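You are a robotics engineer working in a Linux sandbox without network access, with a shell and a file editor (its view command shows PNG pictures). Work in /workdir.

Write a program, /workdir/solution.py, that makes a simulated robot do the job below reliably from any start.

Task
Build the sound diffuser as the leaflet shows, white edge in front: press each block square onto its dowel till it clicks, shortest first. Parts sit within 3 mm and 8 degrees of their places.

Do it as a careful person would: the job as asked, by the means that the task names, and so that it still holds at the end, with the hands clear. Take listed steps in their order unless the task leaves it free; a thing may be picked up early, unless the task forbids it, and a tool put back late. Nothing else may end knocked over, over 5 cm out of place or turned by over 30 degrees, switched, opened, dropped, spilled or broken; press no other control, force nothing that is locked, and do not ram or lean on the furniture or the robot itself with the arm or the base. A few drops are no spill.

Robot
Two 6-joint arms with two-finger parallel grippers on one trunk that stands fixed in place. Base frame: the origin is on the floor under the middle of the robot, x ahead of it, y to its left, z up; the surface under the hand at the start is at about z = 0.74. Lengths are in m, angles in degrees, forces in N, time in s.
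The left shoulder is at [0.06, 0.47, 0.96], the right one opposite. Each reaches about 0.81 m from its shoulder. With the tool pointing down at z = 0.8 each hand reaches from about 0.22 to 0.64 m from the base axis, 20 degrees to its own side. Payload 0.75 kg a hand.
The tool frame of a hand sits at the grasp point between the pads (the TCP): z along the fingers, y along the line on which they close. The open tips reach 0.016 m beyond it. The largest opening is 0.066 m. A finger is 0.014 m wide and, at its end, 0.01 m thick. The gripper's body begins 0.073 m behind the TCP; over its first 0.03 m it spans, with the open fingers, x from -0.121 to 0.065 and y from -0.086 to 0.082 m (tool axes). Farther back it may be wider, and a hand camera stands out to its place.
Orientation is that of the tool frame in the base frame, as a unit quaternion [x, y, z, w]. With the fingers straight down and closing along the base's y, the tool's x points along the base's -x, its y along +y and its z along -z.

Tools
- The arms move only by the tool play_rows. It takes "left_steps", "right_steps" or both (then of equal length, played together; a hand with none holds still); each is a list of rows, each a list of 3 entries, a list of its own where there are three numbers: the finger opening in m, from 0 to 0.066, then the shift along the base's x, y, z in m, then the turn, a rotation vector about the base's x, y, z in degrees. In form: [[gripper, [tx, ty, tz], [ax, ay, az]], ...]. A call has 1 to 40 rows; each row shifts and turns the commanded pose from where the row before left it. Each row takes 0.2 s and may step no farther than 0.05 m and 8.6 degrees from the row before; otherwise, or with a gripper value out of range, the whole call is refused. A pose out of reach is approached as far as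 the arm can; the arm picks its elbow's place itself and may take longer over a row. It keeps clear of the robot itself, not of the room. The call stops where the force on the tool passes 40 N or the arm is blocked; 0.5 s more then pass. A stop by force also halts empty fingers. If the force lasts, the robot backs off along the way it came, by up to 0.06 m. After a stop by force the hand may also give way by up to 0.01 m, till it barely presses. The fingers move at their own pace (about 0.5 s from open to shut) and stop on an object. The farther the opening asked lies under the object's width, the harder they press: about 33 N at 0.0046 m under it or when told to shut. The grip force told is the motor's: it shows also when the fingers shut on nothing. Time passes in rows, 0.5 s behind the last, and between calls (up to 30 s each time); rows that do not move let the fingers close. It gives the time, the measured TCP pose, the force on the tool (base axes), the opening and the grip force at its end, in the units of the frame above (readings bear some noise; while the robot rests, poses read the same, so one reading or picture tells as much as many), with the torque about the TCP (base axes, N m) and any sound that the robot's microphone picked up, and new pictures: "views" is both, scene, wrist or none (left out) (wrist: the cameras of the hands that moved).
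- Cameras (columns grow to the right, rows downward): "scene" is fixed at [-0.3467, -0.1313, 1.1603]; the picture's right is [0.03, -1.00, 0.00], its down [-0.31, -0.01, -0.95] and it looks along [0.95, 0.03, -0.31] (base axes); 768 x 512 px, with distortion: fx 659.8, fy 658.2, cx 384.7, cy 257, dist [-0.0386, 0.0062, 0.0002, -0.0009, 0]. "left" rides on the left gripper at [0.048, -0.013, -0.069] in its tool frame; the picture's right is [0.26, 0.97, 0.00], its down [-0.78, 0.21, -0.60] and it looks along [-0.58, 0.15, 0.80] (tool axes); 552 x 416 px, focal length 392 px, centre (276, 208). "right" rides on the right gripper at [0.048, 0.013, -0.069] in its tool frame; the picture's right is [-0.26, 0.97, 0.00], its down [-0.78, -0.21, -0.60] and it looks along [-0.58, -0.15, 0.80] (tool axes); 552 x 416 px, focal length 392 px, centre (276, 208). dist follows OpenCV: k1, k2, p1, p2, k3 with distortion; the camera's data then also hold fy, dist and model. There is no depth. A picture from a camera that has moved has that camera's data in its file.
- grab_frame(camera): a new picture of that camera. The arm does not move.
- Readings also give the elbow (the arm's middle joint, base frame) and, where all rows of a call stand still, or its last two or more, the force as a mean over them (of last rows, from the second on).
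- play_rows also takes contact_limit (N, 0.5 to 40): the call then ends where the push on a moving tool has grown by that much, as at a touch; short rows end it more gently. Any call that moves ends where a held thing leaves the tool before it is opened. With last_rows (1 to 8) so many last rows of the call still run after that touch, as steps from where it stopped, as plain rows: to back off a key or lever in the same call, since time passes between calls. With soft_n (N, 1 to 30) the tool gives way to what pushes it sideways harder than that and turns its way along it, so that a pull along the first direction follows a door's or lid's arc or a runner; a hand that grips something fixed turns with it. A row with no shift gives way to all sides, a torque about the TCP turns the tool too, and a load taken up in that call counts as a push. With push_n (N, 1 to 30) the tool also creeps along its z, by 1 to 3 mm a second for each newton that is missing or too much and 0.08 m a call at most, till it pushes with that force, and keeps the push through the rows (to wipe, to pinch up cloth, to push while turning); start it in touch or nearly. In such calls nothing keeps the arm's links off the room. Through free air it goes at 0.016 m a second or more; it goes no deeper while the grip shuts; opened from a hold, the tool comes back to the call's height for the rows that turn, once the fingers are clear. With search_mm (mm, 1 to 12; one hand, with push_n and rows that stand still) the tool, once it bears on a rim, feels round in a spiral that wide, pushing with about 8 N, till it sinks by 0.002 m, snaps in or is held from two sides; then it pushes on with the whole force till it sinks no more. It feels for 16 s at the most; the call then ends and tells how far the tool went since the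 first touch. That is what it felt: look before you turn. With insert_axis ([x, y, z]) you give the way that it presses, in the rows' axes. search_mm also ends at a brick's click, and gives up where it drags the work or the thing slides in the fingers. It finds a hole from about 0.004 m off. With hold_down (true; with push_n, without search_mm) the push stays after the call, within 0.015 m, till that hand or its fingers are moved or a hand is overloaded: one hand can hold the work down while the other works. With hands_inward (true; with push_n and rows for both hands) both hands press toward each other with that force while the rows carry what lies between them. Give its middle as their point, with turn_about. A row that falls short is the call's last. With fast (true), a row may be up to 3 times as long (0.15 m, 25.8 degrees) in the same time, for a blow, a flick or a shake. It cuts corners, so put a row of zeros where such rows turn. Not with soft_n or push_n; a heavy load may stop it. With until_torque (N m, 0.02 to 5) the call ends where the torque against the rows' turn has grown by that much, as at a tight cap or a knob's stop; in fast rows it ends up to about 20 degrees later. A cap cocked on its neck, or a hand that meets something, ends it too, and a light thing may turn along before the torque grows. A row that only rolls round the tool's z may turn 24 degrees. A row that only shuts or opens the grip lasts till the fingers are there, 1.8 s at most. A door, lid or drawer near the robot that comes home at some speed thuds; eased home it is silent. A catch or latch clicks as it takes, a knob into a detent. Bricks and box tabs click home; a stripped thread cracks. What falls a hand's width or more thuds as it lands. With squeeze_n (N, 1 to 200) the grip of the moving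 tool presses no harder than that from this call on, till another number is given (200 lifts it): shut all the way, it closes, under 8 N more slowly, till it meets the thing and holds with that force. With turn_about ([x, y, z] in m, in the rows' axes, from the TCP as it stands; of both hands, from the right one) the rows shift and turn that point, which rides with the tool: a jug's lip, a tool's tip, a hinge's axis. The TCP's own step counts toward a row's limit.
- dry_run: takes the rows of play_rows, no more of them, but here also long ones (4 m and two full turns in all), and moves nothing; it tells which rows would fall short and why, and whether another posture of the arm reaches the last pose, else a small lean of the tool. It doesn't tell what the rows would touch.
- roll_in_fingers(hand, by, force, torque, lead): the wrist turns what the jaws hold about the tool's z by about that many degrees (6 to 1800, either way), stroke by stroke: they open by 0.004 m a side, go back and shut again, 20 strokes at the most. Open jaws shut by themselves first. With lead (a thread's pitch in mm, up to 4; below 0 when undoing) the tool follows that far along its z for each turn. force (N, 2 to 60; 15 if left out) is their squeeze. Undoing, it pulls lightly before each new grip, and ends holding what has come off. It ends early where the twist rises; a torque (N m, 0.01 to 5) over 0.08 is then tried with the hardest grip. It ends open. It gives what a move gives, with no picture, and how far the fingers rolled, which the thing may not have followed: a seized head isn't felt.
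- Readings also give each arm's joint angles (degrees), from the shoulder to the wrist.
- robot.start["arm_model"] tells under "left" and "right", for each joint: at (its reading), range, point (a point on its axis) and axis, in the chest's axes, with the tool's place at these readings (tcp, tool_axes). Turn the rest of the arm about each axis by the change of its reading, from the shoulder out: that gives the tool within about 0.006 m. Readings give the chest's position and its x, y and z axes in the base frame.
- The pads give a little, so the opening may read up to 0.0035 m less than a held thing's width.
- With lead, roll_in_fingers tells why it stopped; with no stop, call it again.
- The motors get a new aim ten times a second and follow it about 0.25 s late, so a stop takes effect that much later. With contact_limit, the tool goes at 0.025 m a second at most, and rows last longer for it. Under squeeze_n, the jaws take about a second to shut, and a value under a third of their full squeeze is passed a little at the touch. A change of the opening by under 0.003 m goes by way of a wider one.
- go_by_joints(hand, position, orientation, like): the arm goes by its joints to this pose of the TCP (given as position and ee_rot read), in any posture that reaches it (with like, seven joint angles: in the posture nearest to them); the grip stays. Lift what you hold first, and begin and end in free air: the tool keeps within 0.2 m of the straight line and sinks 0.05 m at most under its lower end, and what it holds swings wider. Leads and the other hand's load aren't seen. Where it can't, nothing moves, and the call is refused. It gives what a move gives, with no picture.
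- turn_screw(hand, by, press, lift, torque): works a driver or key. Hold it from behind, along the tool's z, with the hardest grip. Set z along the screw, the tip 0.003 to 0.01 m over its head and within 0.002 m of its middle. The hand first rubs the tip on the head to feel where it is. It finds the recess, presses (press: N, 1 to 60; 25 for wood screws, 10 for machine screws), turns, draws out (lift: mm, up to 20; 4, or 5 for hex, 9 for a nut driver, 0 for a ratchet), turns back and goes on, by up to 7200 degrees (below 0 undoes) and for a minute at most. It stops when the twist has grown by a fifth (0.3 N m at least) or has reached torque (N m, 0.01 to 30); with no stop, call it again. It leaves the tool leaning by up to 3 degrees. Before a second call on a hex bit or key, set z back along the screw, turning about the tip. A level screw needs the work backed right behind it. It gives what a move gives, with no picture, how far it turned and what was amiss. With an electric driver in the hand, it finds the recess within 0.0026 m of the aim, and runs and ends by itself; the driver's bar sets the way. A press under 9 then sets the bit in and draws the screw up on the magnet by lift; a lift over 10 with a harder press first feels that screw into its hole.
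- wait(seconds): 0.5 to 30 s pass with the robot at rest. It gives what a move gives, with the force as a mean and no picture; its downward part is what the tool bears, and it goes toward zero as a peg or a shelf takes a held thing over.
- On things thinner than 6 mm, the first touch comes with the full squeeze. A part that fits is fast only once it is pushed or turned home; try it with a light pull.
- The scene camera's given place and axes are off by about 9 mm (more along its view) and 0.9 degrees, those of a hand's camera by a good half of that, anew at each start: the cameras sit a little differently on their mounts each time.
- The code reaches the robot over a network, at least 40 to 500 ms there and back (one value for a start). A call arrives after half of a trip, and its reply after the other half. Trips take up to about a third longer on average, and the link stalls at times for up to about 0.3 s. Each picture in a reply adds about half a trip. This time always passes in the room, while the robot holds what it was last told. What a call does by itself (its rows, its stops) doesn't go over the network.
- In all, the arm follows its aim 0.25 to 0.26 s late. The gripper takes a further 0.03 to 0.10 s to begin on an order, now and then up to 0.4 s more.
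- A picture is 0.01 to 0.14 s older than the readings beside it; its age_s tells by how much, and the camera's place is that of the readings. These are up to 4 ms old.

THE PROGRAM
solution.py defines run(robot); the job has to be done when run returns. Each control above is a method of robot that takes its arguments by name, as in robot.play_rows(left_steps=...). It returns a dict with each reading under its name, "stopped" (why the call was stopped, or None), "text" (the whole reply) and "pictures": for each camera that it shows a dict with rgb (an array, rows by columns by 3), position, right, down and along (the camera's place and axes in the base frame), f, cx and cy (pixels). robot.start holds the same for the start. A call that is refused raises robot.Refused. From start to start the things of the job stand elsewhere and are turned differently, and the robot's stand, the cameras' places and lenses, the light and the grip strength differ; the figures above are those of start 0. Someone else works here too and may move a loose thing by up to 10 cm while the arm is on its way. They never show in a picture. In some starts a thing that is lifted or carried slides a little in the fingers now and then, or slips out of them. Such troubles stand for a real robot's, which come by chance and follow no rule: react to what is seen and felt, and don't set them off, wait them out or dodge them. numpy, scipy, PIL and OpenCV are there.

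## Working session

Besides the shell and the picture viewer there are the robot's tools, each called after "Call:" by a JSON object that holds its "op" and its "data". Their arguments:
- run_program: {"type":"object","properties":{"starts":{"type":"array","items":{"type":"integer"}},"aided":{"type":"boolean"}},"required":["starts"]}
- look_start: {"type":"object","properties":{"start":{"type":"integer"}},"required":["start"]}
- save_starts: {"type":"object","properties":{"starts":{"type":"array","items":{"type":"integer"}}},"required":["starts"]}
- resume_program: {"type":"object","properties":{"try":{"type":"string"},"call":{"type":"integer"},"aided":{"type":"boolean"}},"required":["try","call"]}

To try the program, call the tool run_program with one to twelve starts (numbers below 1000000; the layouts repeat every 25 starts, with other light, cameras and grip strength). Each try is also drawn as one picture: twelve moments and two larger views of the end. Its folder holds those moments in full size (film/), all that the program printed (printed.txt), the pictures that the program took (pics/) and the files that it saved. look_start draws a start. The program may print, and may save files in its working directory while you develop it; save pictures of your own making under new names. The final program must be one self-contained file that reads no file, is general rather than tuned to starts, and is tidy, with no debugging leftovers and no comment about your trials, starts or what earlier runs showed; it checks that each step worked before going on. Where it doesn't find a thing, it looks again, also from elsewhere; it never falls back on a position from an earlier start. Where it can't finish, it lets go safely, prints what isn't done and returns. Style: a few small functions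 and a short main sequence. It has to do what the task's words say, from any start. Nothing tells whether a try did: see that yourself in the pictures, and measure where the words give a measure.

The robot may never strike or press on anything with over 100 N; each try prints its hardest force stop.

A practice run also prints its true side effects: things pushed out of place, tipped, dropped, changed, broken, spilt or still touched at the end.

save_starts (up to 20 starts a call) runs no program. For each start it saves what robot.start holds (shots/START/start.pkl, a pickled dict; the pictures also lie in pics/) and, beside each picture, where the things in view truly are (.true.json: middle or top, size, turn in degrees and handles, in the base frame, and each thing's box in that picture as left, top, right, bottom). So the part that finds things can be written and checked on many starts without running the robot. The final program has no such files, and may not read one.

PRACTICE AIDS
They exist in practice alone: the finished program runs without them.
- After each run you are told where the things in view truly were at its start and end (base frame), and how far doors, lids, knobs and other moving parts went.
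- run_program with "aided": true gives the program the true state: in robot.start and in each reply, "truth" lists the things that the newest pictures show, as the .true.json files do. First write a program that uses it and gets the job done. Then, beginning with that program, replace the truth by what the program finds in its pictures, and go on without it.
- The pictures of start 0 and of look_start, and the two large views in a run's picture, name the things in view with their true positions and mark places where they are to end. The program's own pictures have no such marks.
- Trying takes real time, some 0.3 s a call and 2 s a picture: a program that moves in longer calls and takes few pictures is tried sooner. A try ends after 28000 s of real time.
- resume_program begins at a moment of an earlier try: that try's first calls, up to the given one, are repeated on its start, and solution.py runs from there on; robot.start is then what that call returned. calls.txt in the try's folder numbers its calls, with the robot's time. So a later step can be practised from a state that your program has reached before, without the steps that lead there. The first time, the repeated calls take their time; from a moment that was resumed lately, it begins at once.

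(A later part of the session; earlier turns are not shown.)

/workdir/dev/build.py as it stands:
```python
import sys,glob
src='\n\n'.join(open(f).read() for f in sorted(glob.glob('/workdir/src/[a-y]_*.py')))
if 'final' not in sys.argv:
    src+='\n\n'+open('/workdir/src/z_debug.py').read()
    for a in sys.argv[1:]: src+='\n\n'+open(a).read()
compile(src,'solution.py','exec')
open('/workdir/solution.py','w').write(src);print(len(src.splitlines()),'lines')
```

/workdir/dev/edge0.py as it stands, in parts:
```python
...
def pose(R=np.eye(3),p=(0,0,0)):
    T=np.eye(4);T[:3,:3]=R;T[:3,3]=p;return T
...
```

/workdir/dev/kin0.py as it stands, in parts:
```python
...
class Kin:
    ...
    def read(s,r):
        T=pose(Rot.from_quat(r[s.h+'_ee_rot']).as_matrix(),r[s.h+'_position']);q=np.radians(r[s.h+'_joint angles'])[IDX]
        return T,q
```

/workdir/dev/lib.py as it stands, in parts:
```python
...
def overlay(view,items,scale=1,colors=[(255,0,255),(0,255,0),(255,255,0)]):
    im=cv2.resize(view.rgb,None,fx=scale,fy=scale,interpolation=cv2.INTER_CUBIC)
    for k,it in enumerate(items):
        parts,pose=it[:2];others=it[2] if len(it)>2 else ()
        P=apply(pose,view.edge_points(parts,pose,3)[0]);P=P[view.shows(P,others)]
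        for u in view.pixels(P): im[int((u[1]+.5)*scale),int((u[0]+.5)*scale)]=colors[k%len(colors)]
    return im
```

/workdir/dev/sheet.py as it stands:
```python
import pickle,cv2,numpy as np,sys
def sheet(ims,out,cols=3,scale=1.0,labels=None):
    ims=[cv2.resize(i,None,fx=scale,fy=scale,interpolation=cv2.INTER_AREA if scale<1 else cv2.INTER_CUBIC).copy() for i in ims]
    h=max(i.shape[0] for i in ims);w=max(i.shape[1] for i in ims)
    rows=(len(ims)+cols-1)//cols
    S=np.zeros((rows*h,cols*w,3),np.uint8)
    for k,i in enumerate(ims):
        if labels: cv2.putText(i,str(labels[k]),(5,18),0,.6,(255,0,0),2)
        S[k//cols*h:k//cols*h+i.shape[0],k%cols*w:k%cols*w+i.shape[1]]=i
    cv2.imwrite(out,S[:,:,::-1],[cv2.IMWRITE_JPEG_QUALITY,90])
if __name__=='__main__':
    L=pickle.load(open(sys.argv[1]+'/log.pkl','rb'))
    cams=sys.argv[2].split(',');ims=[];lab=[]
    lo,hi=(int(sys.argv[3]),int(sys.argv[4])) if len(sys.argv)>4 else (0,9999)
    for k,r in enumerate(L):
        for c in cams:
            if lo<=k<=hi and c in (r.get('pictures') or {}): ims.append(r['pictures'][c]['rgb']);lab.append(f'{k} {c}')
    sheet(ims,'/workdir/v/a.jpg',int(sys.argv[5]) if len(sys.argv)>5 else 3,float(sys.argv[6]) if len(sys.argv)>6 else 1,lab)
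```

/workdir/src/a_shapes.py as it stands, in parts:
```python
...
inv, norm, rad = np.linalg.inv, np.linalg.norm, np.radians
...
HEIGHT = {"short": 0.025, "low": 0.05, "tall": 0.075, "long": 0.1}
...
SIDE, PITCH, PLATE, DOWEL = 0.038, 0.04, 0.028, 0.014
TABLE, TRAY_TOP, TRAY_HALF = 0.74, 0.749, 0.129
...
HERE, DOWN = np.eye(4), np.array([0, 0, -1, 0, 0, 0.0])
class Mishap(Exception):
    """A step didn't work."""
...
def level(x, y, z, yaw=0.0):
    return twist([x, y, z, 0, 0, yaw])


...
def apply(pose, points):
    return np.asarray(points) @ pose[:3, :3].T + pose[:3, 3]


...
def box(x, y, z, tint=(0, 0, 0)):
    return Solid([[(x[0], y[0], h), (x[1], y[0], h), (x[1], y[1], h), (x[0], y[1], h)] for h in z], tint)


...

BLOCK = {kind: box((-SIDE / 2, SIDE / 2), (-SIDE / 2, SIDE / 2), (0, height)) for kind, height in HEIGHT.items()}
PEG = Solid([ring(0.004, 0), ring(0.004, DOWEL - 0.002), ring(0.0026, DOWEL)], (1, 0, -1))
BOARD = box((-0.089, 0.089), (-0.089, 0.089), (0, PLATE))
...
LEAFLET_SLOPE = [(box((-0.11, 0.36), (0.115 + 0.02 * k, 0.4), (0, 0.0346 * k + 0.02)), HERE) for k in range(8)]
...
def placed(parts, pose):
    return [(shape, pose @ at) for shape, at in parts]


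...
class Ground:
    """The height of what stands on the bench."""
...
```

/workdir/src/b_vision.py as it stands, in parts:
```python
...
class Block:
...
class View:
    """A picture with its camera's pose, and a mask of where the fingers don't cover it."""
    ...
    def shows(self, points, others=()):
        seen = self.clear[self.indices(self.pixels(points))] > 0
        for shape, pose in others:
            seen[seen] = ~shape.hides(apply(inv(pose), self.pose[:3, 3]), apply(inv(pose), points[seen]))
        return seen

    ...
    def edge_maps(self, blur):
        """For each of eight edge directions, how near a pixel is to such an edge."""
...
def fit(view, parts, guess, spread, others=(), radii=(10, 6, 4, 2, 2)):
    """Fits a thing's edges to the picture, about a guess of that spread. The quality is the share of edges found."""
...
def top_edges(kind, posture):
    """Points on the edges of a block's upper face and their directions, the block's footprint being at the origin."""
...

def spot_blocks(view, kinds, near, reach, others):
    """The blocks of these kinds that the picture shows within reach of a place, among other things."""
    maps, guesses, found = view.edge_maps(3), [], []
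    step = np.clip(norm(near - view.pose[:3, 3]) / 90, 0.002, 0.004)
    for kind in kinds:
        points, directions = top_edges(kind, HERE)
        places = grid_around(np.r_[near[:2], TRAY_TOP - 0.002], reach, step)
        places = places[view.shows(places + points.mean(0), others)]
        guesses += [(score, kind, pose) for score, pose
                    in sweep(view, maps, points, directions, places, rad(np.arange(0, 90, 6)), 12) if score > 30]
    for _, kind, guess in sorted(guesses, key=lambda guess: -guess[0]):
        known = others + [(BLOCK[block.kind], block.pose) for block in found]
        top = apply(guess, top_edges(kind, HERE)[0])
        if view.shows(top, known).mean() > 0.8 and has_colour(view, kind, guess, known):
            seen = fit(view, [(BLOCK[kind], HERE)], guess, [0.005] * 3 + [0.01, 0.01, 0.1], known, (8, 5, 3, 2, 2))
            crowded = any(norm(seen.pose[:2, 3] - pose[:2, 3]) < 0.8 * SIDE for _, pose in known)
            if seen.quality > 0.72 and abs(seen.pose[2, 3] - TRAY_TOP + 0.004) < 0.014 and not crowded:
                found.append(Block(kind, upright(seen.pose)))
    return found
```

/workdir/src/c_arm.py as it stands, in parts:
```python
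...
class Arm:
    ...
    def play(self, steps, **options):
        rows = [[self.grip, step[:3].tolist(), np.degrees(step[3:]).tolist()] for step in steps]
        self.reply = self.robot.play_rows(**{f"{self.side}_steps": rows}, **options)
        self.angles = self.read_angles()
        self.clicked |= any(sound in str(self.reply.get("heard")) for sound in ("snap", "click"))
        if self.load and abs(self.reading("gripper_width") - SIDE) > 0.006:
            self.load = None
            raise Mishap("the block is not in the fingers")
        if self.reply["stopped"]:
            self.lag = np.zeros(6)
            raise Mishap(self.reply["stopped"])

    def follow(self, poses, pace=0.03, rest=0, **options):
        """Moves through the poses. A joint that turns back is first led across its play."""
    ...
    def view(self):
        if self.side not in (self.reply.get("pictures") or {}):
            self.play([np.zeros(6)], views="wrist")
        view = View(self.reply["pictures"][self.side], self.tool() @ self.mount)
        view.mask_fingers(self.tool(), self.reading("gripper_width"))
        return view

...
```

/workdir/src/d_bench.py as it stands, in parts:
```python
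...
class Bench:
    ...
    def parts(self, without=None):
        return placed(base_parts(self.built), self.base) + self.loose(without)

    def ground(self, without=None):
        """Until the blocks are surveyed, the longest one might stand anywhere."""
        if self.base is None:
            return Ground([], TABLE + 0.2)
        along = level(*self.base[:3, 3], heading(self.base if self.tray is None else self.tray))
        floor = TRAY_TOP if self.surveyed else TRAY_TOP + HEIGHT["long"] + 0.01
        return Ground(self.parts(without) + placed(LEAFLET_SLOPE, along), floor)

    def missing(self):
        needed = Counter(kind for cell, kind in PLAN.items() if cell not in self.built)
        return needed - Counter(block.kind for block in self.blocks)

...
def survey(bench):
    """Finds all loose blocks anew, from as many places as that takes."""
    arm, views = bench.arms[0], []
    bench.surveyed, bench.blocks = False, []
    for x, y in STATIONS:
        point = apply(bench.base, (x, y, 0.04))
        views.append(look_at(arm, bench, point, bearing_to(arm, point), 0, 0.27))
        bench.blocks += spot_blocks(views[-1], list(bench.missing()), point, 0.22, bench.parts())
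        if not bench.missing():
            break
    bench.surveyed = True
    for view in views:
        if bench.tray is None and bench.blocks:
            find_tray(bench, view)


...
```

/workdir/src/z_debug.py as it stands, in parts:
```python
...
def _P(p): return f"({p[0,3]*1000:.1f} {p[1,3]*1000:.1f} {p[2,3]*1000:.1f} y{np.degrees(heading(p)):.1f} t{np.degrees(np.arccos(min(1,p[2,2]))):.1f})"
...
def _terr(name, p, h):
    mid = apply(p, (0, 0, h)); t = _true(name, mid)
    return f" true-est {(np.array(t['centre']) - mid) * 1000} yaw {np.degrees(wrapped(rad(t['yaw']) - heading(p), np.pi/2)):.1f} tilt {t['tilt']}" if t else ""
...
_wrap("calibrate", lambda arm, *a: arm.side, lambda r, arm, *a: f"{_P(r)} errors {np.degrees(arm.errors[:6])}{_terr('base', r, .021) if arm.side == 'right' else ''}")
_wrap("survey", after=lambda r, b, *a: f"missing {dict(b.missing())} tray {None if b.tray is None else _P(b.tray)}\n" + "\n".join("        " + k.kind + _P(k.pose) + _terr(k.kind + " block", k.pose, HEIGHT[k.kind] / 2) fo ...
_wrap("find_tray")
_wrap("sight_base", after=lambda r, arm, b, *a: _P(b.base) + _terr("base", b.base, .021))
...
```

Call:
{"op": "run_program", "data": {"starts": [10,0], "aided": true}}

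```text
start 10: the program ran to its end; ended at 222 s after 107 calls; force stops 0; side effects: tile orange3 is still touched; picture: runs/014_start10/film.png
truly, at the start (base frame, m): diffuser base middle [0.555, -0.228, 0.761], turned -47.0 degrees; low block middle [0.337, 0.059, 0.774], turned -45.0 degrees; short block middle [0.288, 0.011, 0.761], turned -45.0 degrees; tall block middle [0.386, 0.108, 0.786], turned -45.0 degrees; short block middle [0.337, -0.038, 0.761], turned -45.0 degrees; long block middle [0.435, 0.157, 0.799], turned -45.0 degrees; low block middle [0.386, 0.011, 0.774], turned -45.0 degrees; long block middle [0.484, 0.108, 0.799], turned -45.0 degrees; short block middle [0.386, -0.087, 0.761], turned -45.0 degrees; tall block middle [0.435, 0.059, 0.786], turned -45.0 degrees; long block middle [0.532, 0.059, 0.799], turned -45.0 degrees; tall block middle [0.484, 0.011, 0.786], turned -45.0 degrees; tall block middle [0.532, -0.038, 0.786], turned -45.0 degrees; low block middle [0.435, -0.038, 0.774], turned -45.0 degrees; short block middle [0.435, -0.136, 0.761], turned -45.0 degrees; low block middle [0.484, -0.087, 0.774], turned -45.0 degrees
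truly, at the end (base frame, m): diffuser base middle [0.554, -0.229, 0.762], turned -47.0 degrees; low block middle [0.337, 0.059, 0.774], turned -45.0 degrees; short block middle [0.612, -0.202, 0.781], turned -47.0 degrees; tall block middle [0.386, 0.108, 0.786], turned -45.0 degrees; short block middle [0.497, -0.255, 0.782], turned -137.0 degrees; long block middle [0.435, 0.157, 0.799], turned -45.0 degrees; low block middle [0.386, 0.011, 0.774], turned -45.0 degrees; long block middle [0.484, 0.108, 0.799], turned -45.0 degrees; short block middle [0.528, -0.171, 0.781], turned -47.0 degrees; tall block middle [0.435, 0.059, 0.786], turned -45.0 degrees; long block middle [0.532, 0.059, 0.799], turned -45.0 degrees; tall block middle [0.484, 0.011, 0.786], turned -45.0 degrees; tall block middle [0.532, -0.038, 0.786], turned -45.0 degrees; low block middle [0.435, -0.038, 0.774], turned -45.0 degrees; low block middle [0.639, -0.232, 0.793], turned -48.0 degrees; diffuser leaflet middle [0.836, -0.123, 0.873], turned -51.0 degrees
Trouble: no short block can be brought to its dowel
Trouble: no short block can be brought to its dowel
Trouble: stopped in row 8 (right hand): it sank and bears again, or is held from two sides; the commanded pose is now the measured one
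ped"])
<run_path>.Mishap: stopped in row 8 (right hand): it sank and bears again, or is held from two sides; the commanded pose is now the measured one

During handling of the above exception, another exception occurred:

Traceback (most recent call last):
  File "solution.py", line 1075, in run
    try: _run(robot)
         ~~~~^^^^^^^
  File "solution.py", line 984, in run
    recover(bench)
    ~~~~~~~^^^^^^^
  File "solution.py", line 1043, in g
    try: r = f(*a, **k)
             ~^^^^^^^^^
  File "solution.py", line 968, in recover
    raise Mishap("holding")
<run_path>.Mishap: holding

start 0: the program ran to its end; ended at 77 s after 20 calls; force stops 0; side effects: none; picture: runs/014_start0/film.png
truly, at the start (base frame, m): diffuser base middle [0.588, -0.196, 0.761], turned -36.0 degrees; low block middle [0.346, 0.076, 0.774], turned -47.0 degrees; short block middle [0.296, 0.029, 0.761], turned -47.0 degrees; tall block middle [0.396, 0.124, 0.786], turned -47.0 degrees; short block middle [0.343, -0.021, 0.761], turned -47.0 degrees; long block middle [0.446, 0.171, 0.799], turned -47.0 degrees; low block middle [0.393, 0.026, 0.774], turned -47.0 degrees; long block middle [0.494, 0.121, 0.799], turned -47.0 degrees; short block middle [0.39, -0.071, 0.761], turned -47.0 degrees; tall block middle [0.443, 0.073, 0.786], turned -47.0 degrees; long block middle [0.541, 0.07, 0.799], turned -47.0 degrees; tall block middle [0.491, 0.023, 0.786], turned -47.0 degrees; tall block middle [0.538, -0.027, 0.786], turned -47.0 degrees; low block middle [0.44, -0.024, 0.774], turned -47.0 degrees; short block middle [0.437, -0.122, 0.761], turned -47.0 degrees; low block middle [0.488, -0.074, 0.774], turned -47.0 degrees
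truly, at the end (base frame, m): diffuser base middle [0.588, -0.196, 0.761], turned -36.0 degrees; low block middle [0.346, 0.076, 0.774], turned -47.0 degrees; short block middle [0.296, 0.029, 0.761], turned -47.0 degrees; tall block middle [0.396, 0.124, 0.786], turned -47.0 degrees; short block middle [0.343, -0.021, 0.761], turned -47.0 degrees; long block middle [0.446, 0.171, 0.799], turned -47.0 degrees; low block middle [0.393, 0.026, 0.774], turned -47.0 degrees; long block middle [0.494, 0.121, 0.799], turned -47.0 degrees; short block middle [0.39, -0.071, 0.761], turned -47.0 degrees; tall block middle [0.443, 0.073, 0.786], turned -47.0 degrees; long block middle [0.541, 0.07, 0.799], turned -47.0 degrees; tall block middle [0.491, 0.023, 0.786], turned -47.0 degrees; tall block middle [0.538, -0.027, 0.786], turned -47.0 degrees; low block middle [0.44, -0.024, 0.774], turned -47.0 degrees; short block middle [0.437, -0.122, 0.761], turned -47.0 degrees; low block middle [0.488, -0.074, 0.774], turned -47.0 degrees
Trouble: no short block can be brought to its dowel
Trouble: no short block can be brought to its dowel
Trouble: no short block can be brought to its dowel
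0 of 15 blocks are built.
```

```bash
cd /workdir; cut -c1-230 runs/014_start10/log.txt | head -150
```

```text
[0 t=0]  find_base 
[0 t=0]    picture 1 right
[0 t=0]     -> fit q 0.94 n 549 (550.4 -234.3 736.3 y-50.3 t0.8)
[0 t=0]  calibrate right
[2 t=10]    picture 2 right
[2 t=10]     -> fit q 0.86 n 721 (556.5 -229.6 739.3 y-50.7 t1.4)
[3 t=13]    picture 3 right
[3 t=13]     -> fit q 0.95 n 591 (558.0 -234.1 739.4 y-49.6 t1.0)
[4 t=18]    picture 4 right
[4 t=18]     -> fit q 0.94 n 479 (557.8 -232.6 739.3 y-47.6 t0.5)
[5 t=22]    picture 5 right
[5 t=22]     -> fit q 0.89 n 504 (556.0 -233.0 740.5 y-47.2 t0.3)
[6 t=25]    picture 6 right
[6 t=25]     -> fit q 0.81 n 639 (555.5 -233.5 739.8 y-47.5 t0.3)
[7 t=28]    picture 7 right
[7 t=28]     -> fit q 0.95 n 562 (556.8 -232.6 740.3 y-47.3 t0.3)
[7 t=28]   -> (557.0 -232.6 739.8 y-47.2 t0.0) errors [ 0.   0.  -0.2 -1.2  0.2 -2.9] true-est [-2.   4.6  0.2] yaw 0.2 tilt 0
[7 t=28]  survey 
[8 t=33]    picture 8 right
[9 t=39]    picture 9 right
[9 t=39]    find_tray 
[9 t=39]       -> fit q 0.76 n 160 (438.4 6.5 737.9 y-45.4 t0.2)
[9 t=39]   -> missing {} tray (438.4 6.5 740.0 y-45.4 t0.0)
        tall(441.4 59.4 744.2 y44.7 t0.0) true-est [-6.4 -0.4  4.3] yaw 0.3 tilt 0
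        low(488.3 -91.1 745.4 y44.4 t0.0) true-est [-4.3  4.1  3.6] yaw 0.6 tilt 0
        short(438.7 -140.4 745.1 y44.8 t0.0) true-est [-3.7  4.4  3.4] yaw 0.2 tilt 0
        low(439.1 -41.5 745.5 y44.5 t0.0) true-est [-4.1  3.5  3.5] yaw 0.5 tilt 0
        short(389.3 -90.6 745.4 y44.8 t0.0) true-est [-3.3  3.6  3.1] yaw 0.2 tilt 0
        tall(488.6 7.4 746.3 y44.4 t0.0) true-est [-4.6  3.6  2.2] yaw 0.6 tilt 0
        tall(537.6 -42.1 746.1 y44.4 t0.0) true-est [-5.6  4.1  2.4] yaw 0.6 tilt 0
        long(489.2 106.0 746.2 y44.9 t0.0) true-est [-5.2  2.   2.8] yaw 0.1 tilt 0
        long(538.4 56.2 746.7 y43.8 t0.0) true-est [-6.4  2.8  2.3] yaw 1.2 tilt 0
        short(342.7 -41.3 743.1 y44.3 t0.0) true-est [-5.7  3.3  5.4] yaw 0.7 tilt 0
        short(292.4 7.8 745.9 y44.6 t0.0) true-est [-4.4  3.2  2.6] yaw 0.4 tilt 0
        low(341.9 57.0 746.1 y44.7 t0.0) true-est [-4.9  2.   2.9] yaw 0.3 tilt 0
        tall(391.4 106.3 746.1 y44.8 t0.0) true-est [-5.4  1.7  2.4] yaw 0.2 tilt 0
        low(391.2 7.9 745.2 y44.7 t0.0) true-est [-5.2  3.1  3.8] yaw 0.3 tilt 0
        long(441.1 155.5 746.2 y44.9 t0.0) true-est [-6.1  1.5  2.8] yaw 0.1 tilt 0
[9 t=39]  sight_base 
[10 t=47]    picture 10 right
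[10 t=47]     -> fit q 0.95 n 432 (556.9 -232.5 740.3 y-47.3 t0.3)
[10 t=47]   -> (556.9 -232.5 740.3 y-47.3 t0.3) true-est [-2.   4.4 -0.3] yaw 0.3 tilt 0
[10 t=47]  pick right short (292.4 7.8 745.9 y44.6 t0.0) lean 12
[10 t=47]    sight_block 
[11 t=52]      picture 11 right
[11 t=52]     -> (293.3 8.6 746.9 y44.8 t0.0) true-est [-5.3  2.4  1.6] yaw 0.2 tilt 0
[16 t=59]  press_home (0, 2) short
[17 t=64]    est [ 3.2  2.4 33.1] [ 1.2  0.3 -0.2] F [-10.    3.6  -0.1] true-est [0.3 4.5 3.3] tilt 1 TRUE mid [ 2.2  1.7 36.5] yaw 0
[17 t=64]    sight_load 
[17 t=64]      picture 12 right
[17 t=64]       -> fit q 0.89 n 219 (615.2 -203.0 803.4 y42.3 t1.7)
[17 t=64]     -> held changed [-0.7 -0.1  2.2] [-0.   0.7 -0.2]
[17 t=64]    lower 
[18 t=65]      est [ 0.4  1.6 28.4] [ 0.9  0.8 -0.2] F [11.4 -3.7 -1.6] true-est [1.6 5.1 1.1] tilt 1 TRUE mid [ 0.8  1.6 29.5] yaw 0
[19 t=66]      est [ 0.2  0.8 23. ] [ 0.3 -0.  -0.2] F [12.1 -3.9 -2.3] true-est [1.3 5.1 1.4] tilt 0 TRUE mid [ 0.1  0.9 24.5] yaw 0
[20 t=67]      est [-0.1  0.1 17.3] [ 0.2  0.1 -0.2] F [-2.   0.9  2.4] true-est [0.9 5.  1.1] tilt 0 TRUE mid [-0.6  0.1 18.5] yaw 0
[21 t=68]      est [ 0.1 -0.2 12.2] [ 0.  -0.  -0.3] F [ 0.5 -1.1  1.9] true-est [0.7 5.3 1.2] tilt 0 TRUE mid [-0.6  0.1 13.5] yaw 0
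[22 t=69]      est [0.7 0.1 7.6] [-0.1 -0.3  0.1] F [ 1.  -1.2  2.6] true-est [0.3 5.  0.8] tilt 1 TRUE mid [-0.6  0.1  8.5] yaw 0
[23 t=70]      est [0.7 0.  3.7] [-0.1 -0.5  0.2] F [ 1.6 -0.3  3. ] true-est [0.3 5.  0.7] tilt 1 TRUE mid [-0.6  0.1  4.5] yaw 0
[24 t=71]      HEARD snap STOPPED None
[24 t=71]      est [ 1.3 -0.6 -0.9] [-0.1 -0.4  0.2] F [-6.5  2.   3.4] true-est [0.5 4.9 1.3] tilt 1 TRUE mid [ 0.2 -0.5  0.5] yaw 0
[24 t=71]    release 
[27 t=75]  sight_base 
[28 t=78]    picture 13 right
[28 t=78]     -> fit q 0.91 n 535 (556.0 -233.4 739.9 y-47.7 t0.2)
[28 t=78]   -> (556.0 -233.4 739.9 y-47.7 t0.2) true-est [-2.   4.4  0.1] yaw 0.7 tilt 0
[28 t=78]  pick right short (389.3 -90.6 745.4 y44.8 t0.0) lean 8
[28 t=78]    sight_block 
[29 t=81]      picture 14 right
[29 t=81]     -> (389.7 -89.8 747.0 y44.4 t0.0) true-est [-3.7  2.8  1.5] yaw 0.6 tilt 0
[34 t=88]  press_home (1, 0) short
[35 t=92]    est [ 2.7 -0.5 32.8] [0.3 0.1 0.2] F [-7.3  1.4  1. ] true-est [1.3 4.3 3. ] tilt 0 TRUE mid [ 3.4 -1.2 35.5] yaw 0
[35 t=92]    sight_load 
[35 t=92]      picture 15 right
[35 t=92]       -> fit q 0.90 n 219 (533.4 -173.8 802.8 y42.4 t1.1)
[35 t=92]     -> held changed [ 0.6 -0.1  2.3] [ 0.   0.8 -0.1]
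[35 t=92]    lower 
[36 t=93]      est [ 1.8  0.4 31.2] [0.5 0.3 0. ] F [ 8.9 -1.2 -1.8] true-est [0.6 4.7 1.5] tilt 0 TRUE mid [ 2.   0.2 32.5] yaw 0
[37 t=94]      est [-3.1 -0.1 22.8] [ 0.1  0.6 -0.1] F [ 2.2 -1.2  1. ] true-est [0.6 4.2 0.9] tilt 0 TRUE mid [-3.  -0.7 23.5] yaw 0
[38 t=95]      est [-0.7 -0.5 20. ] [ 0.1 -0.2 -0.2] F [ 0.9 -0.2  1.8] true-est [-0.2  4.7  0.7] tilt 1 TRUE mid [-1.6 -0.6 20.5] yaw 0
[39 t=96]      est [-0.6 -0.5 14.8] [ 0.  -0.3 -0. ] F [0.5 0.8 1.2] true-est [-0.2  4.6  0.9] tilt 1 TRUE mid [-1.6 -0.6 15.5] yaw 0
[40 t=97]      est [ 0.7 -0.3  8.9] [ 0.1 -0.4 -0. ] F [-6.7  1.8  1.5] true-est [0.6 5.3 0.8] tilt 1 TRUE mid [0.5 0.2 9.5] yaw 0
[41 t=98]      est [ 0.8 -0.3  3.5] [-0.1 -0.2 -0. ] F [-5.8  1.4  2.2] true-est [0.5 5.3 1.2] tilt 1 TRUE mid [0.5 0.2 4.5] yaw 0
[42 t=99]      HEARD snap STOPPED None
[42 t=99]      est [ 1.  -0.2 -0.6] [-0.1 -0.3 -0. ] F [1.7 0.4 4.5] true-est [0.3 5.1 1.3] tilt 1 TRUE mid [0.5 0.2 0.5] yaw 0
[42 t=99]    release 
[45 t=103]  sight_base 
[46 t=106]    picture 16 right
[46 t=106]     -> fit q 0.92 n 628 (555.6 -233.4 740.0 y-47.6 t0.3)
[46 t=106]   -> (555.6 -233.4 740.0 y-47.6 t0.3) true-est [-1.6  4.2 -0. ] yaw 0.6 tilt 0
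[46 t=106]  pick right short (438.7 -140.4 745.1 y44.8 t0.0) lean 0
[46 t=106]    sight_block 
[47 t=109]      picture 17 right
[47 t=109]     -> (438.1 -139.1 746.9 y44.4 t0.0) true-est [-3.1  3.1  1.6] yaw 0.6 tilt 0
[52 t=116]  press_home (3, 3) short
[53 t=120]    est [ 1.7 -1.7 34.8] [ 0.8 -0.2 -0.1] F [-5.9  3.3  0.4] true-est [1.7 3.8 3.3] tilt 1 TRUE mid [ 1.3 -1.5 38.5] yaw 0
[53 t=120]    sight_load 
[53 t=120]      picture 18 right
[53 t=120]       -> fit q 0.89 n 226 (554.1 -318.0 805.0 y42.6 t1.9)
[53 t=120]     -> held changed [-0.1 -0.   1.7] [-0.   1.8  0.3]
[53 t=120]    lower 
[54 t=121]      est [ 0.7 -1.4 31.9] [ 0.4  0.9 -0.2] F [ 7.1 -4.  -2.3] true-est [1.8 4.1 1.1] tilt 1 TRUE mid [ 0.6 -0.8 33.5] yaw 0
[55 t=122]      est [ 0.2 -1.2 27.2] [ 0.2  0.3 -0.2] F [ 6.9 -4.6 -2.9] true-est [1.7 4.5 1.8] tilt 1 TRUE mid [-0.2 -0.1 29.5] yaw 0
[56 t=123]      est [-1.7 -1.  21. ] [-0.   0.5 -0.1] F [-0.  -0.9  1.6] true-est [0.7 4.2 1. ] tilt 1 TRUE mid [-3.  -0.2 22.5] yaw 0
[57 t=124]      est [-1.1  0.  14.5] [0.2 0.3 0. ] F [ 0.2 -0.4  2.1] true-est [0.9 4.  1.5] tilt 1 TRUE mid [-2.3  0.5 16.5] yaw 0
[58 t=125]      est [ 0.5 -0.   8.8] [-0.  -0.2 -0.2] F [ 1.2 -0.9  1.3] true-est [0.8 4.1 1.2] tilt 2 TRUE mid [-0.9  0.6 10.5] yaw 0
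[59 t=126]      est [0.6 0.  4.3] [-0.1 -0.2 -0.1] F [ 0.5 -0.8  2.8] true-est [0.8 4.  1.7] tilt 2 TRUE mid [-0.9  0.6  6.5] yaw 0
[60 t=127]      HEARD snap STOPPED None
[60 t=127]      est [ 0.7  0.  -1.3] [-0.1 -0.2 -0.1] F [ 0.9 -1.5  5.1] true-est [0.7 4.  1.3] tilt 2 TRUE mid [-0.9  0.6  0.5] yaw 0
[60 t=127]    release 
[63 t=131]  recover 
[65 t=134]  survey 
[66 t=138]    picture 19 right
[67 t=143]    picture 20 right
[67 t=143]   -> missing {} tray (438.4 6.5 740.0 y-45.4 t0.0)
        low(488.8 -91.3 745.0 y44.8 t0.0) true-est [-4.8  4.3  4. ] yaw 0.2 tilt 0
        tall(440.0 57.0 745.7 y44.7 t0.0) true-est [-5.   2.   2.8] yaw 0.3 tilt 0
        short(340.6 -41.2 744.9 y44.7 t0.0) true-est [-3.6  3.2  3.6] yaw 0.3 tilt 0
        tall(537.9 -42.3 746.0 y44.4 t0.0) true-est [-5.9  4.3  2.5] yaw 0.6 tilt 0
        long(489.5 106.0 745.9 y44.8 t0.0) true-est [-5.5  2.   3.1] yaw 0.2 tilt 0
        tall(491.6 9.7 744.0 y44.5 t0.0) true-est [-7.6  1.3  4.5] yaw 0.5 tilt 0
        low(439.1 -41.7 745.7 y44.9 t0.0) true-est [-4.1  3.7  3.3] yaw 0.1 tilt 0
        long(538.8 56.8 746.1 y44.6 t0.0) true-est [-6.8  2.2  2.9] yaw 0.4 tilt 0
        long(513.0 33.2 745.2 y45.2 t0.0) true-est [19.  25.8  3.8] yaw -0.2 tilt 0
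        low(342.3 57.4 746.1 y44.5 t0.0) true-est [-5.3  1.6  2.9] yaw 0.5 tilt 0
        tall(391.9 106.7 746.5 y44.5 t0.0) true-est [-5.9  1.3  2. ] yaw 0.5 tilt 0
        low(391.6 8.2 745.6 y44.6 t0.0) true-est [-5.6  2.8  3.4] yaw 0.4 tilt 0
[67 t=143]  recover 
[69 t=147]  survey 
[70 t=150]    picture 21 right
[71 t=155]    picture 22 right
[71 t=155]   -> missing {} tray (438.4 6.5 740.0 y-45.4 t0.0)
        low(488.6 -90.8 745.2 y44.8 t0.0) true-est [-4.6  3.8  3.8] yaw 0.2 tilt 0
        tall(439.6 57.2 746.3 y44.9 t0.0) true-est [-4.6  1.8  2.2] yaw 0.1 tilt 0
        tall(537.8 -41.7 746.1 y44.4 t0.0) true-est [-5.8  3.7  2.4] yaw 0.6 tilt 0
        long(489.2 106.4 746.5 y44.8 t0.0) true-est [-5.2  1.6  2.5] yaw 0.2 tilt 0
        short(340.4 -40.8 745.3 y44.9 t0.0) true-est [-3.4  2.8  3.2] yaw 0.1 tilt 0
        low(439.0 -41.3 746.1 y44.7 t0.0) true-est [-4.   3.3  2.9] yaw 0.3 tilt 0
        tall(488.7 7.8 746.3 y44.4 t0.0) true-est [-4.7  3.2  2.2] yaw 0.6 tilt 0
        long(538.8 57.3 746.5 y44.4 t0.0) true-est [-6.8  1.7  2.5] yaw 0.6 tilt 0
        low(342.1 57.0 746.0 y44.6 t0.0) true-est [-5.1  2.   3. ] yaw 0.4 tilt 0
        tall(391.7 106.0 746.4 y44.7 t0.0) true-est [-5.7  2.   2.1] yaw 0.3 tilt 0
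        low(391.8 8.0 744.9 y44.8 t0.0) true-est [-5.8  3.   4.1] yaw 0.2 tilt 0
        long(441.8 155.8 746.3 y44.8 t0.0) true-est [-6.8  1.2  2.7] yaw 0.2 tilt 0
[71 t=155]  sight_base 
[72 t=162]    picture 23 right
[72 t=162]     -> fit q 0.88 n 644 (555.7 -232.8 739.5 y-47.6 t0.3)
[72 t=162]   -> (555.7 -232.8 739.5 y-47.6 t0.3) true-est [-1.6  3.8  0.5] yaw 0.6 tilt 0
[72 t=162]  pick right short (340.4 -40.8 745.3 y44.9 t0.0) lean 8
[72 t=162]    sight_block 
```

```bash
cd /workdir && cut -c1-200 runs/014_start0/log.txt | head -50
```

```text
[0 t=0]  find_base 
[0 t=0]    picture 1 right
[0 t=0]     -> fit q 0.90 n 543 (584.7 -183.9 738.3 y-37.6 t2.9)
[0 t=0]  calibrate right
[2 t=9]    picture 2 right
[2 t=9]     -> fit q 0.84 n 652 (588.4 -188.5 742.1 y-38.0 t3.2)
[3 t=13]    picture 3 right
[3 t=13]     -> fit q 0.92 n 629 (588.0 -205.2 740.3 y-37.0 t0.3)
[4 t=18]    picture 4 right
[4 t=18]     -> fit q 0.93 n 530 (590.5 -206.6 739.4 y-37.3 t0.7)
[5 t=21]    picture 5 right
[5 t=21]     -> fit q 0.89 n 578 (589.4 -207.5 738.5 y-37.0 t0.2)
[6 t=24]    picture 6 right
[6 t=24]     -> fit q 0.77 n 674 (587.3 -207.1 739.5 y-36.7 t0.2)
[7 t=28]    picture 7 right
[7 t=28]     -> fit q 0.95 n 509 (588.1 -207.8 740.7 y-36.8 t0.2)
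[7 t=28]   -> (588.5 -207.4 739.8 y-36.9 t0.0) errors [ 0.   0.  -0.2 -2.9  1.4 -0.3] true-est [-0.5 11.4  0.2] yaw 0.9 tilt 0
[7 t=28]  survey 
[8 t=32]    picture 8 right
[9 t=38]    picture 9 right
[9 t=38]    find_tray 
[9 t=38]       -> fit q 0.78 n 194 (446.3 15.8 737.9 y-47.7 t0.2)
[9 t=38]   -> missing {} tray (446.3 15.8 740.0 y-47.7 t0.0)
        short(346.2 -27.9 745.4 y42.7 t0.0) true-est [-3.2  6.9  3.1] yaw 0.3 tilt 0
        short(440.5 -130.9 745.3 y42.3 t0.0) true-est [-3.5  8.9  3.2] yaw 0.7 tilt 0
        tall(449.2 66.0 746.4 y42.7 t0.0) true-est [-6.2  7.   2.1] yaw 0.3 tilt 0
        low(492.4 -83.6 745.2 y42.3 t0.0) true-est [-4.4  9.6  3.8] yaw 0.7 tilt 0
        short(393.4 -79.3 745.1 y42.5 t0.0) true-est [-3.4  8.3  3.4] yaw 0.5 tilt 0
        long(500.8 113.4 746.4 y42.7 t0.0) true-est [-6.8  7.6  2.6] yaw 0.3 tilt 0
        low(444.8 -32.3 745.8 y42.6 t0.0) true-est [-4.8  8.3  3.2] yaw 0.4 tilt 0
        tall(543.3 -36.7 746.1 y42.0 t0.0) true-est [-5.3  9.7  2.4] yaw 1.0 tilt 0
        tall(496.0 14.5 746.7 y42.5 t0.0) true-est [-5.   8.5  1.8] yaw 0.5 tilt 0
        long(548.3 62.4 746.0 y42.6 t0.0) true-est [-7.3  7.6  3. ] yaw 0.4 tilt 0
        low(352.5 71.2 745.3 y42.5 t0.0) true-est [-6.5  4.8  3.7] yaw 0.5 tilt 0
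        tall(403.5 117.6 746.4 y42.4 t0.0) true-est [-7.5  6.4  2.1] yaw 0.6 tilt 0
        short(300.8 23.8 745.3 y42.5 t0.0) true-est [-4.8  5.2  3.2] yaw 0.5 tilt 0
        long(455.0 164.8 746.4 y42.7 t0.0) true-est [-9.   6.2  2.6] yaw 0.3 tilt 0
        low(399.8 19.9 745.1 y42.7 t0.0) true-est [-6.8  6.1  3.9] yaw 0.3 tilt 0
[9 t=38]  recover 
[11 t=44]  survey 
[12 t=47]    picture 10 right
[13 t=52]    picture 11 right
[13 t=52]   -> missing {} tray (446.3 15.8 740.0 y-47.7 t0.0)
        tall(449.6 66.4 746.5 y42.6 t0.0) true-est [-6.6  6.6  2. ] yaw 0.4 tilt 0
        short(346.6 -27.1 744.8 y42.2 t0.0) true-est [-3.6  6.1  3.7] yaw 0.8 tilt 0
        short(440.7 -130.7 745.5 y42.3 t0.0) true-est [-3.7  8.7  3. ] yaw 0.7 tilt 0
        low(492.4 -83.4 745.6 y42.1 t0.0) true-est [-4.4  9.4  3.4] yaw 0.9 tilt 0
        long(501.0 113.3 746.7 y42.7 t0.0) true-est [-7.   7.7  2.3] yaw 0.3 tilt 0
        tall(496.1 14.7 746.9 y42.6 t0.0) true-est [-5.1  8.3  1.6] yaw 0.4 tilt 0
        tall(543.5 -36.6 746.4 y42.0 t0.0) true-est [-5.5  9.6  2.1] yaw 1.0 tilt 0
```

```bash
cd /workdir && cut -c1-260 runs/014_start10/log.txt | sed -n '151,200p'; python - <<'E'
import sys;sys.path.insert(0,'dev')
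from lib import *
L=pickle.load(open('runs/014_start10/log.pkl','rb'))
print(L['calls'][-1]['text'][:900])
ims=[]
for n in (19,20):
    e=L['events'][n-1];v=View(dict(rgb=cv2.imread(f'runs/014_start10/v{n:03d}.png')[:,:,::-1],f=e['f'],cx=e['centre'][0]+.5,cy=e['centre'][1]+.5),e['pose'])
    ims.append(overlay(v,[([(BLOCK['long'],HERE)],level(.513,.0332,.7452,rad(45.2)))]))
n=12;ims.append(cv2.resize(cv2.imread(f'runs/014_start10/v{n:03d}.png')[30:238,140:416,::-1],None,fx=2,fy=2,interpolation=cv2.INTER_CUBIC))
sheet(ims,'v/a.jpg',3)
E
```

```text
[73 t=166]      picture 24 right
[73 t=166]     -> (341.5 -40.5 747.3 y44.6 t0.0) true-est [-4.5  2.5  1.2] yaw 0.4 tilt 0
[78 t=174]  press_home (3, 1) short
[79 t=178]    est [-3.5  0.9 37.9] [-1.3 -1.5 -0.1] F [-1.3 -4.1  0.6] true-est [-4.9  2.   3.4] tilt 2 TRUE mid [-5.6  1.8 40.5] yaw -1
[79 t=178]    sight_load 
[79 t=178]      picture 25 right
[79 t=178]       -> fit q 0.96 n 240 (495.9 -255.3 807.1 y-47.8 t2.9)
[79 t=178]     -> held changed [0. 0. 2.] [ 0.  -1.  -0.1]
[79 t=178]    lower 
[80 t=179]      est [-0.5  0.2 34.3] [-0.7 -1.6 -0.2] F [-0.7  0.3  1.7] true-est [-4.3  0.9  2. ] tilt 1 TRUE mid [-2.  -0.2 35.5] yaw -1
[81 t=180]      est [ 0.   0.4 28.3] [-0.3 -0.5  0. ] F [-0.9  0.3  2.2] true-est [-4.4  1.4  2. ] tilt 0 TRUE mid [-1.3  0.5 29.5] yaw 0
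[82 t=181]      est [-0.1  0.5 21.6] [-0.3 -0.4  0.1] F [-1.1  0.3  2.2] true-est [-4.3  1.3  1.7] tilt 0 TRUE mid [-1.3  0.5 22.5] yaw 0
[83 t=182]      est [-0.1  0.7 16.9] [ 0.2  0.1 -0.2] F [-0.4  0.8  1.7] true-est [-4.4  1.2  1.5] tilt 1 TRUE mid [-1.3  0.5 17.5] yaw -1
[84 t=183]      est [ 0.5 -0.2 11.4] [-0.  -0.1  0.1] F [-1.3 -1.6  3.9] true-est [-4.2  1.3  2. ] tilt 1 TRUE mid [-0.5 -0.2 12.5] yaw 0
[85 t=184]      est [0.4 0.3 5.7] [-0.  -0.1 -0.1] F [0.3 0.8 1.3] true-est [-4.2  0.9  1.7] tilt 1 TRUE mid [-0.5 -0.2  6.5] yaw 0
[86 t=185]      est [0.7 0.1 0.5] [ 0.3 -0.2 -0.1] F [0.4 2.8 3.7] true-est [-4.4  1.1  1.9] tilt 1 TRUE mid [-0.5 -0.2  1.5] yaw 0
[87 t=186]      HEARD snap STOPPED None
[87 t=186]      est [ 1.   0.4 -0.7] [ 0.3 -0.2 -0.1] F [-0.4 -0.4 10.7] true-est [-4.7  0.8  2. ] tilt 1 TRUE mid [-0.5 -0.2  0.5] yaw 0
[87 t=186]    release 
[90 t=190]  sight_base 
[91 t=195]    picture 26 right
[91 t=195]     -> fit q 0.83 n 673 (556.0 -233.1 739.6 y-47.8 t0.3)
[91 t=195]   -> (556.0 -233.1 739.6 y-47.8 t0.3) true-est [-1.9  4.1  0.4] yaw 0.8 tilt 0
[91 t=195]  pick right low (488.6 -90.8 745.2 y44.8 t0.0) lean 16
[91 t=195]    sight_block 
[92 t=198]      picture 27 right
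[92 t=198]     -> (487.7 -90.2 747.3 y44.2 t0.0) true-est [-3.7  3.2  1.7] yaw 0.8 tilt 0
[97 t=205]  press_home (0, 3) low
[98 t=209]    est [ 0.6  1.6 43.3] [ 0.6  0.2 -0.3] F [-10.8   4.1  -0.7] true-est [0.8 4.  1.9] tilt 0 TRUE mid [-0.6  0.5 45. ] yaw 0
[98 t=209]    sight_load 
[98 t=209]      picture 28 right
[98 t=209]       -> fit q 0.96 n 208 (639.6 -236.0 812.0 y42.3 t0.8)
[98 t=209]     -> held changed [-0.6 -0.1  0.9] [-0.   0.5  0.3]
[98 t=209]    lower 
[99 t=210]      est [ 3.4 -0.4 43.6] [ 0.2 -0.   0.3] F [ 7.4 -3.7  0.5] true-est [0.3 5.2 0.6] tilt 1 TRUE mid [ 1.5 -0.1 44. ] yaw 0
[100 t=211]      est [-1.5  1.4 30.3] [0.3 0.7 0.6] F [12.5 -4.5 -1.6] true-est [0.6 4.7 0.9] tilt 0 TRUE mid [-2.8  1.2 31. ] yaw 0
[101 t=212]      est [ 0.   0.4 25.5] [0.2 0.2 0.4] F [-0.9 -0.1  1.8] true-est [1.4 5.1 0.7] tilt 0 TRUE mid [-0.6  0.5 26. ] yaw 0
[102 t=213]      est [ 0.3 -1.4 21.5] [0.  0.1 0.3] F [0.2 0.1 2.3] true-est [0.6 4.7 0.7] tilt 1 TRUE mid [-1.2 -1.6 22. ] yaw 0
[103 t=214]      est [-1.5 -1.4 14. ] [0.1 0.2 0. ] F [0.6 0.  1.5] true-est [1.  4.7 1.2] tilt 0 TRUE mid [-2.7 -1.7 15. ] yaw 0
[104 t=215]      est [-0.3 -2.7 12.8] [-0.4 -0.5 -0.5] F [-0.9 -1.  10.1] true-est [0.8 5.1 1.3] tilt 1 TRUE mid [-1.9 -2.4 14. ] yaw -1
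[105 t=216]      est [ 1.3 -2.6 13. ] [-0.2 -0.6 -0.3] F [-7.8  2.7  7.6] true-est [0.6 5.2 1.1] tilt 1 TRUE mid [-0.5 -2.3 14. ] yaw -1
[106 t=217]    est [-1.1 -0.3 13.1] [ 0.3  0.2 -0.1] F [-8.   2.1  0.3] true-est [0.5 5.1 1.1] tilt 0 TRUE mid [-2.7 -0.3 14. ] yaw 0
[107 t=222]    HEARD snap STOPPED stopped in row 8 (right hand): it sank and bears again, or is held from two sides; the commanded pose is now the measured one
[107 t=222]    SEARCH ["right joints allow a turn about the tool's z of: [190.0, -150.0]", 'the right tool went since the first touch: [0.0002, 0.0007, -0.0126]', 'heard: snap', 'stopped in row 8 (right hand): it sank and bears again, or is held from two sides
[107 t=222]    est [ 3.   0.  -1.1] [ 0.2 -0.5 -0. ] F [ 2.4 -0.8  4.1] true-est [-0.5  4.9  1.3] tilt 0 TRUE mid [ 0.1 -0.2  0. ] yaw -1
[107 t=222]    MISHAP stopped in row 8 (right hand): it sank and bears again, or is held from two sides; the commanded pose is now the measured one
[107 t=222]  recover 
[107 t=222]    MISHAP holding
Traceback (most recent call last):
  File "solution.py", line 980, in run
t: 221.7
left_position: [0.3151, 0.3521, 1.0675]
left_ee_rot: [0.197, 0.98, -0.01, -0.001]
left_ft_force: [0.1, 0.3, 0.7]
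left_mean force: [0.06, 0.0, -0.13]
left_torque: [0.0, 0.05, -0.01]
left_gripper_width: 0.0661
left_finger_force: 0.2
left_joint angles: [24.0, -14.8, 0.0, 104.4, 1.1, 90.4, 1.3]
left_elbow: [0.0428, 0.4771, 1.2637]
right_position: [0.6393, -0.2335, 0.8168]
right_ee_rot: [-0.325, 0.933, 0.068, 0.141]
right_ft_force: [2.3, 1.0, 4.1]
right_mean force: [-2.16, -1.56, 7.4]
right_torque: [-0.06, -0.38, -0.1]
right_gripper_width: 0.0369
right_finger_force: 33.0
right_joint angles: [19.8, 54.8, 0.0, 50.2, 8.8, 58.9, -22.2]
right_elbow: [0.3229, -0.3753, 1.0826]
right joints allow a turn about the tool's z of: [190.0, -150.0]
the right tool went since the first touch: [0.0002, 0.0007, -0.0126]
chest position: [-0.0003, 0.0002, 0.96]
chest axes: [[1.0, 0.0, 0.0003], [0.0, 1.0,
```

View /workdir/v/a.jpg

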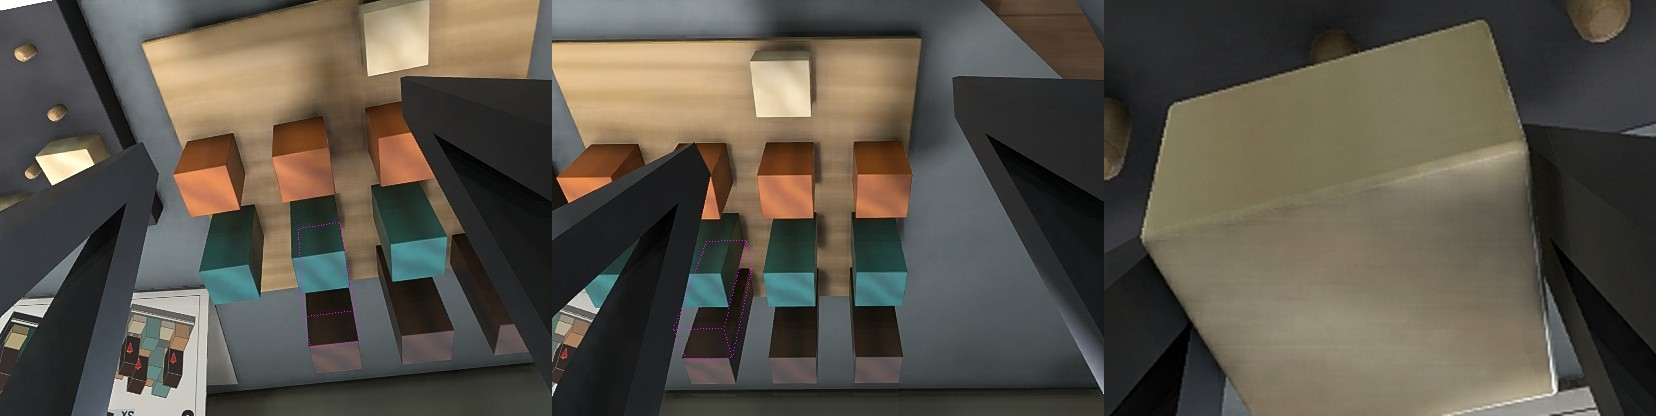

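```bash
cd /workdir && python - <<'E'
def sub(f,a,b,n=1):
    s=open(f).read();assert a in s,(f,a);open(f,'w').write(s.replace(a,b))
sub('src/a_shapes.py','''BLOCK = {kind: box((-SIDE / 2, SIDE / 2), (-SIDE / 2, SIDE / 2), (0, height)) for kind, height in HEIGHT.items()}
''','''BEVEL = 0.0003  # by this much a block's rounded edges shrink its outline
BLOCK = {kind: box(*[(BEVEL - SIDE / 2, SIDE / 2 - BEVEL)] * 2, (BEVEL, top - BEVEL)) for kind, top in HEIGHT.items()}
''')
sub('src/c_arm.py','''        if self.reply["stopped"]:
            self.lag = np.zeros(6)
            raise Mishap(self.reply["stopped"])
''','''        if self.reply["stopped"]:
            self.lag = np.zeros(6)
            if "search_mm" not in options:
                raise Mishap(self.reply["stopped"])
''')
sub('src/b_vision.py','''def spot_blocks(''','''def fit_block(view, block, others):
    return fit(view, [(BLOCK[block.kind], HERE)], block.pose, [0.005] * 3 + [0.01, 0.01, 0.1], others, (8, 5, 3, 2, 2))


def refutes(view, block, others):
    """Whether the picture should show this block, and doesn't."""
    top = apply(block.pose, top_edges(block.kind, HERE)[0])
    return view.shows(top, others).mean() > 0.7 and fit_block(view, block, others).quality < 0.55


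def spot_blocks(''')
sub('src/b_vision.py','''fit(view, [(BLOCK[kind], HERE)], guess, [0.005] * 3 + [0.01, 0.01, 0.1], known, (8, 5, 3, 2, 2))''','fit_block(view, Block(kind, guess), known)')
sub('src/b_vision.py','< 0.8 * SIDE','< 0.9 * SIDE')
sub('src/d_bench.py','''        bench.blocks += spot_blocks(views[-1], list(bench.missing()), point, 0.22, bench.parts())
        if not bench.missing():
            break
    bench.surveyed = True
''','''        for _ in range(2):
            bench.blocks += spot_blocks(views[-1], list(bench.missing()), point, 0.22, bench.parts())
            bench.blocks = [block for block in bench.blocks
                            if not any(refutes(view, block, bench.parts(block)) for view in views)]
        if len(views) > 1 and not bench.missing():
            break
    for block in bench.blocks:
        block.pose[2, 3] = min(TABLE, TRAY_TOP, key=lambda z: abs(z - block.pose[2, 3] - 0.001))
    bench.surveyed = True
''')
sub('src/d_bench.py','''        floor = TRAY_TOP if self.surveyed else TRAY_TOP + HEIGHT["long"] + 0.01
        return Ground(self.parts(without) + placed(LEAFLET_SLOPE, along), floor)
''','''        floor = TRAY_TOP if self.surveyed else TRAY_TOP + HEIGHT["long"] + 0.01
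        return Ground(self.parts(without) + placed(LEAFLET_SLOPE, along), without.pose[2, 3] if without else floor)
''')
sub('src/b_vision.py','''    maps, guesses, found = view.edge_maps(3), [], []
''','''    maps, guesses, found = view.edge_maps(3), [], []
''')
sub('src/z_debug.py','''"\\n".join("        " + k.kind + _P(k.pose) + _terr(k.kind + " block", k.pose, HEIGHT[k.kind] / 2) for k in b.blocks))''','''"        " + " ".join(k.kind + "(%.0f %.0f %.0f)" % tuple(k.pose[:3, 3] * 1000) for k in b.blocks))''')
E
python dev/build.py
```

```text
1096 lines
```

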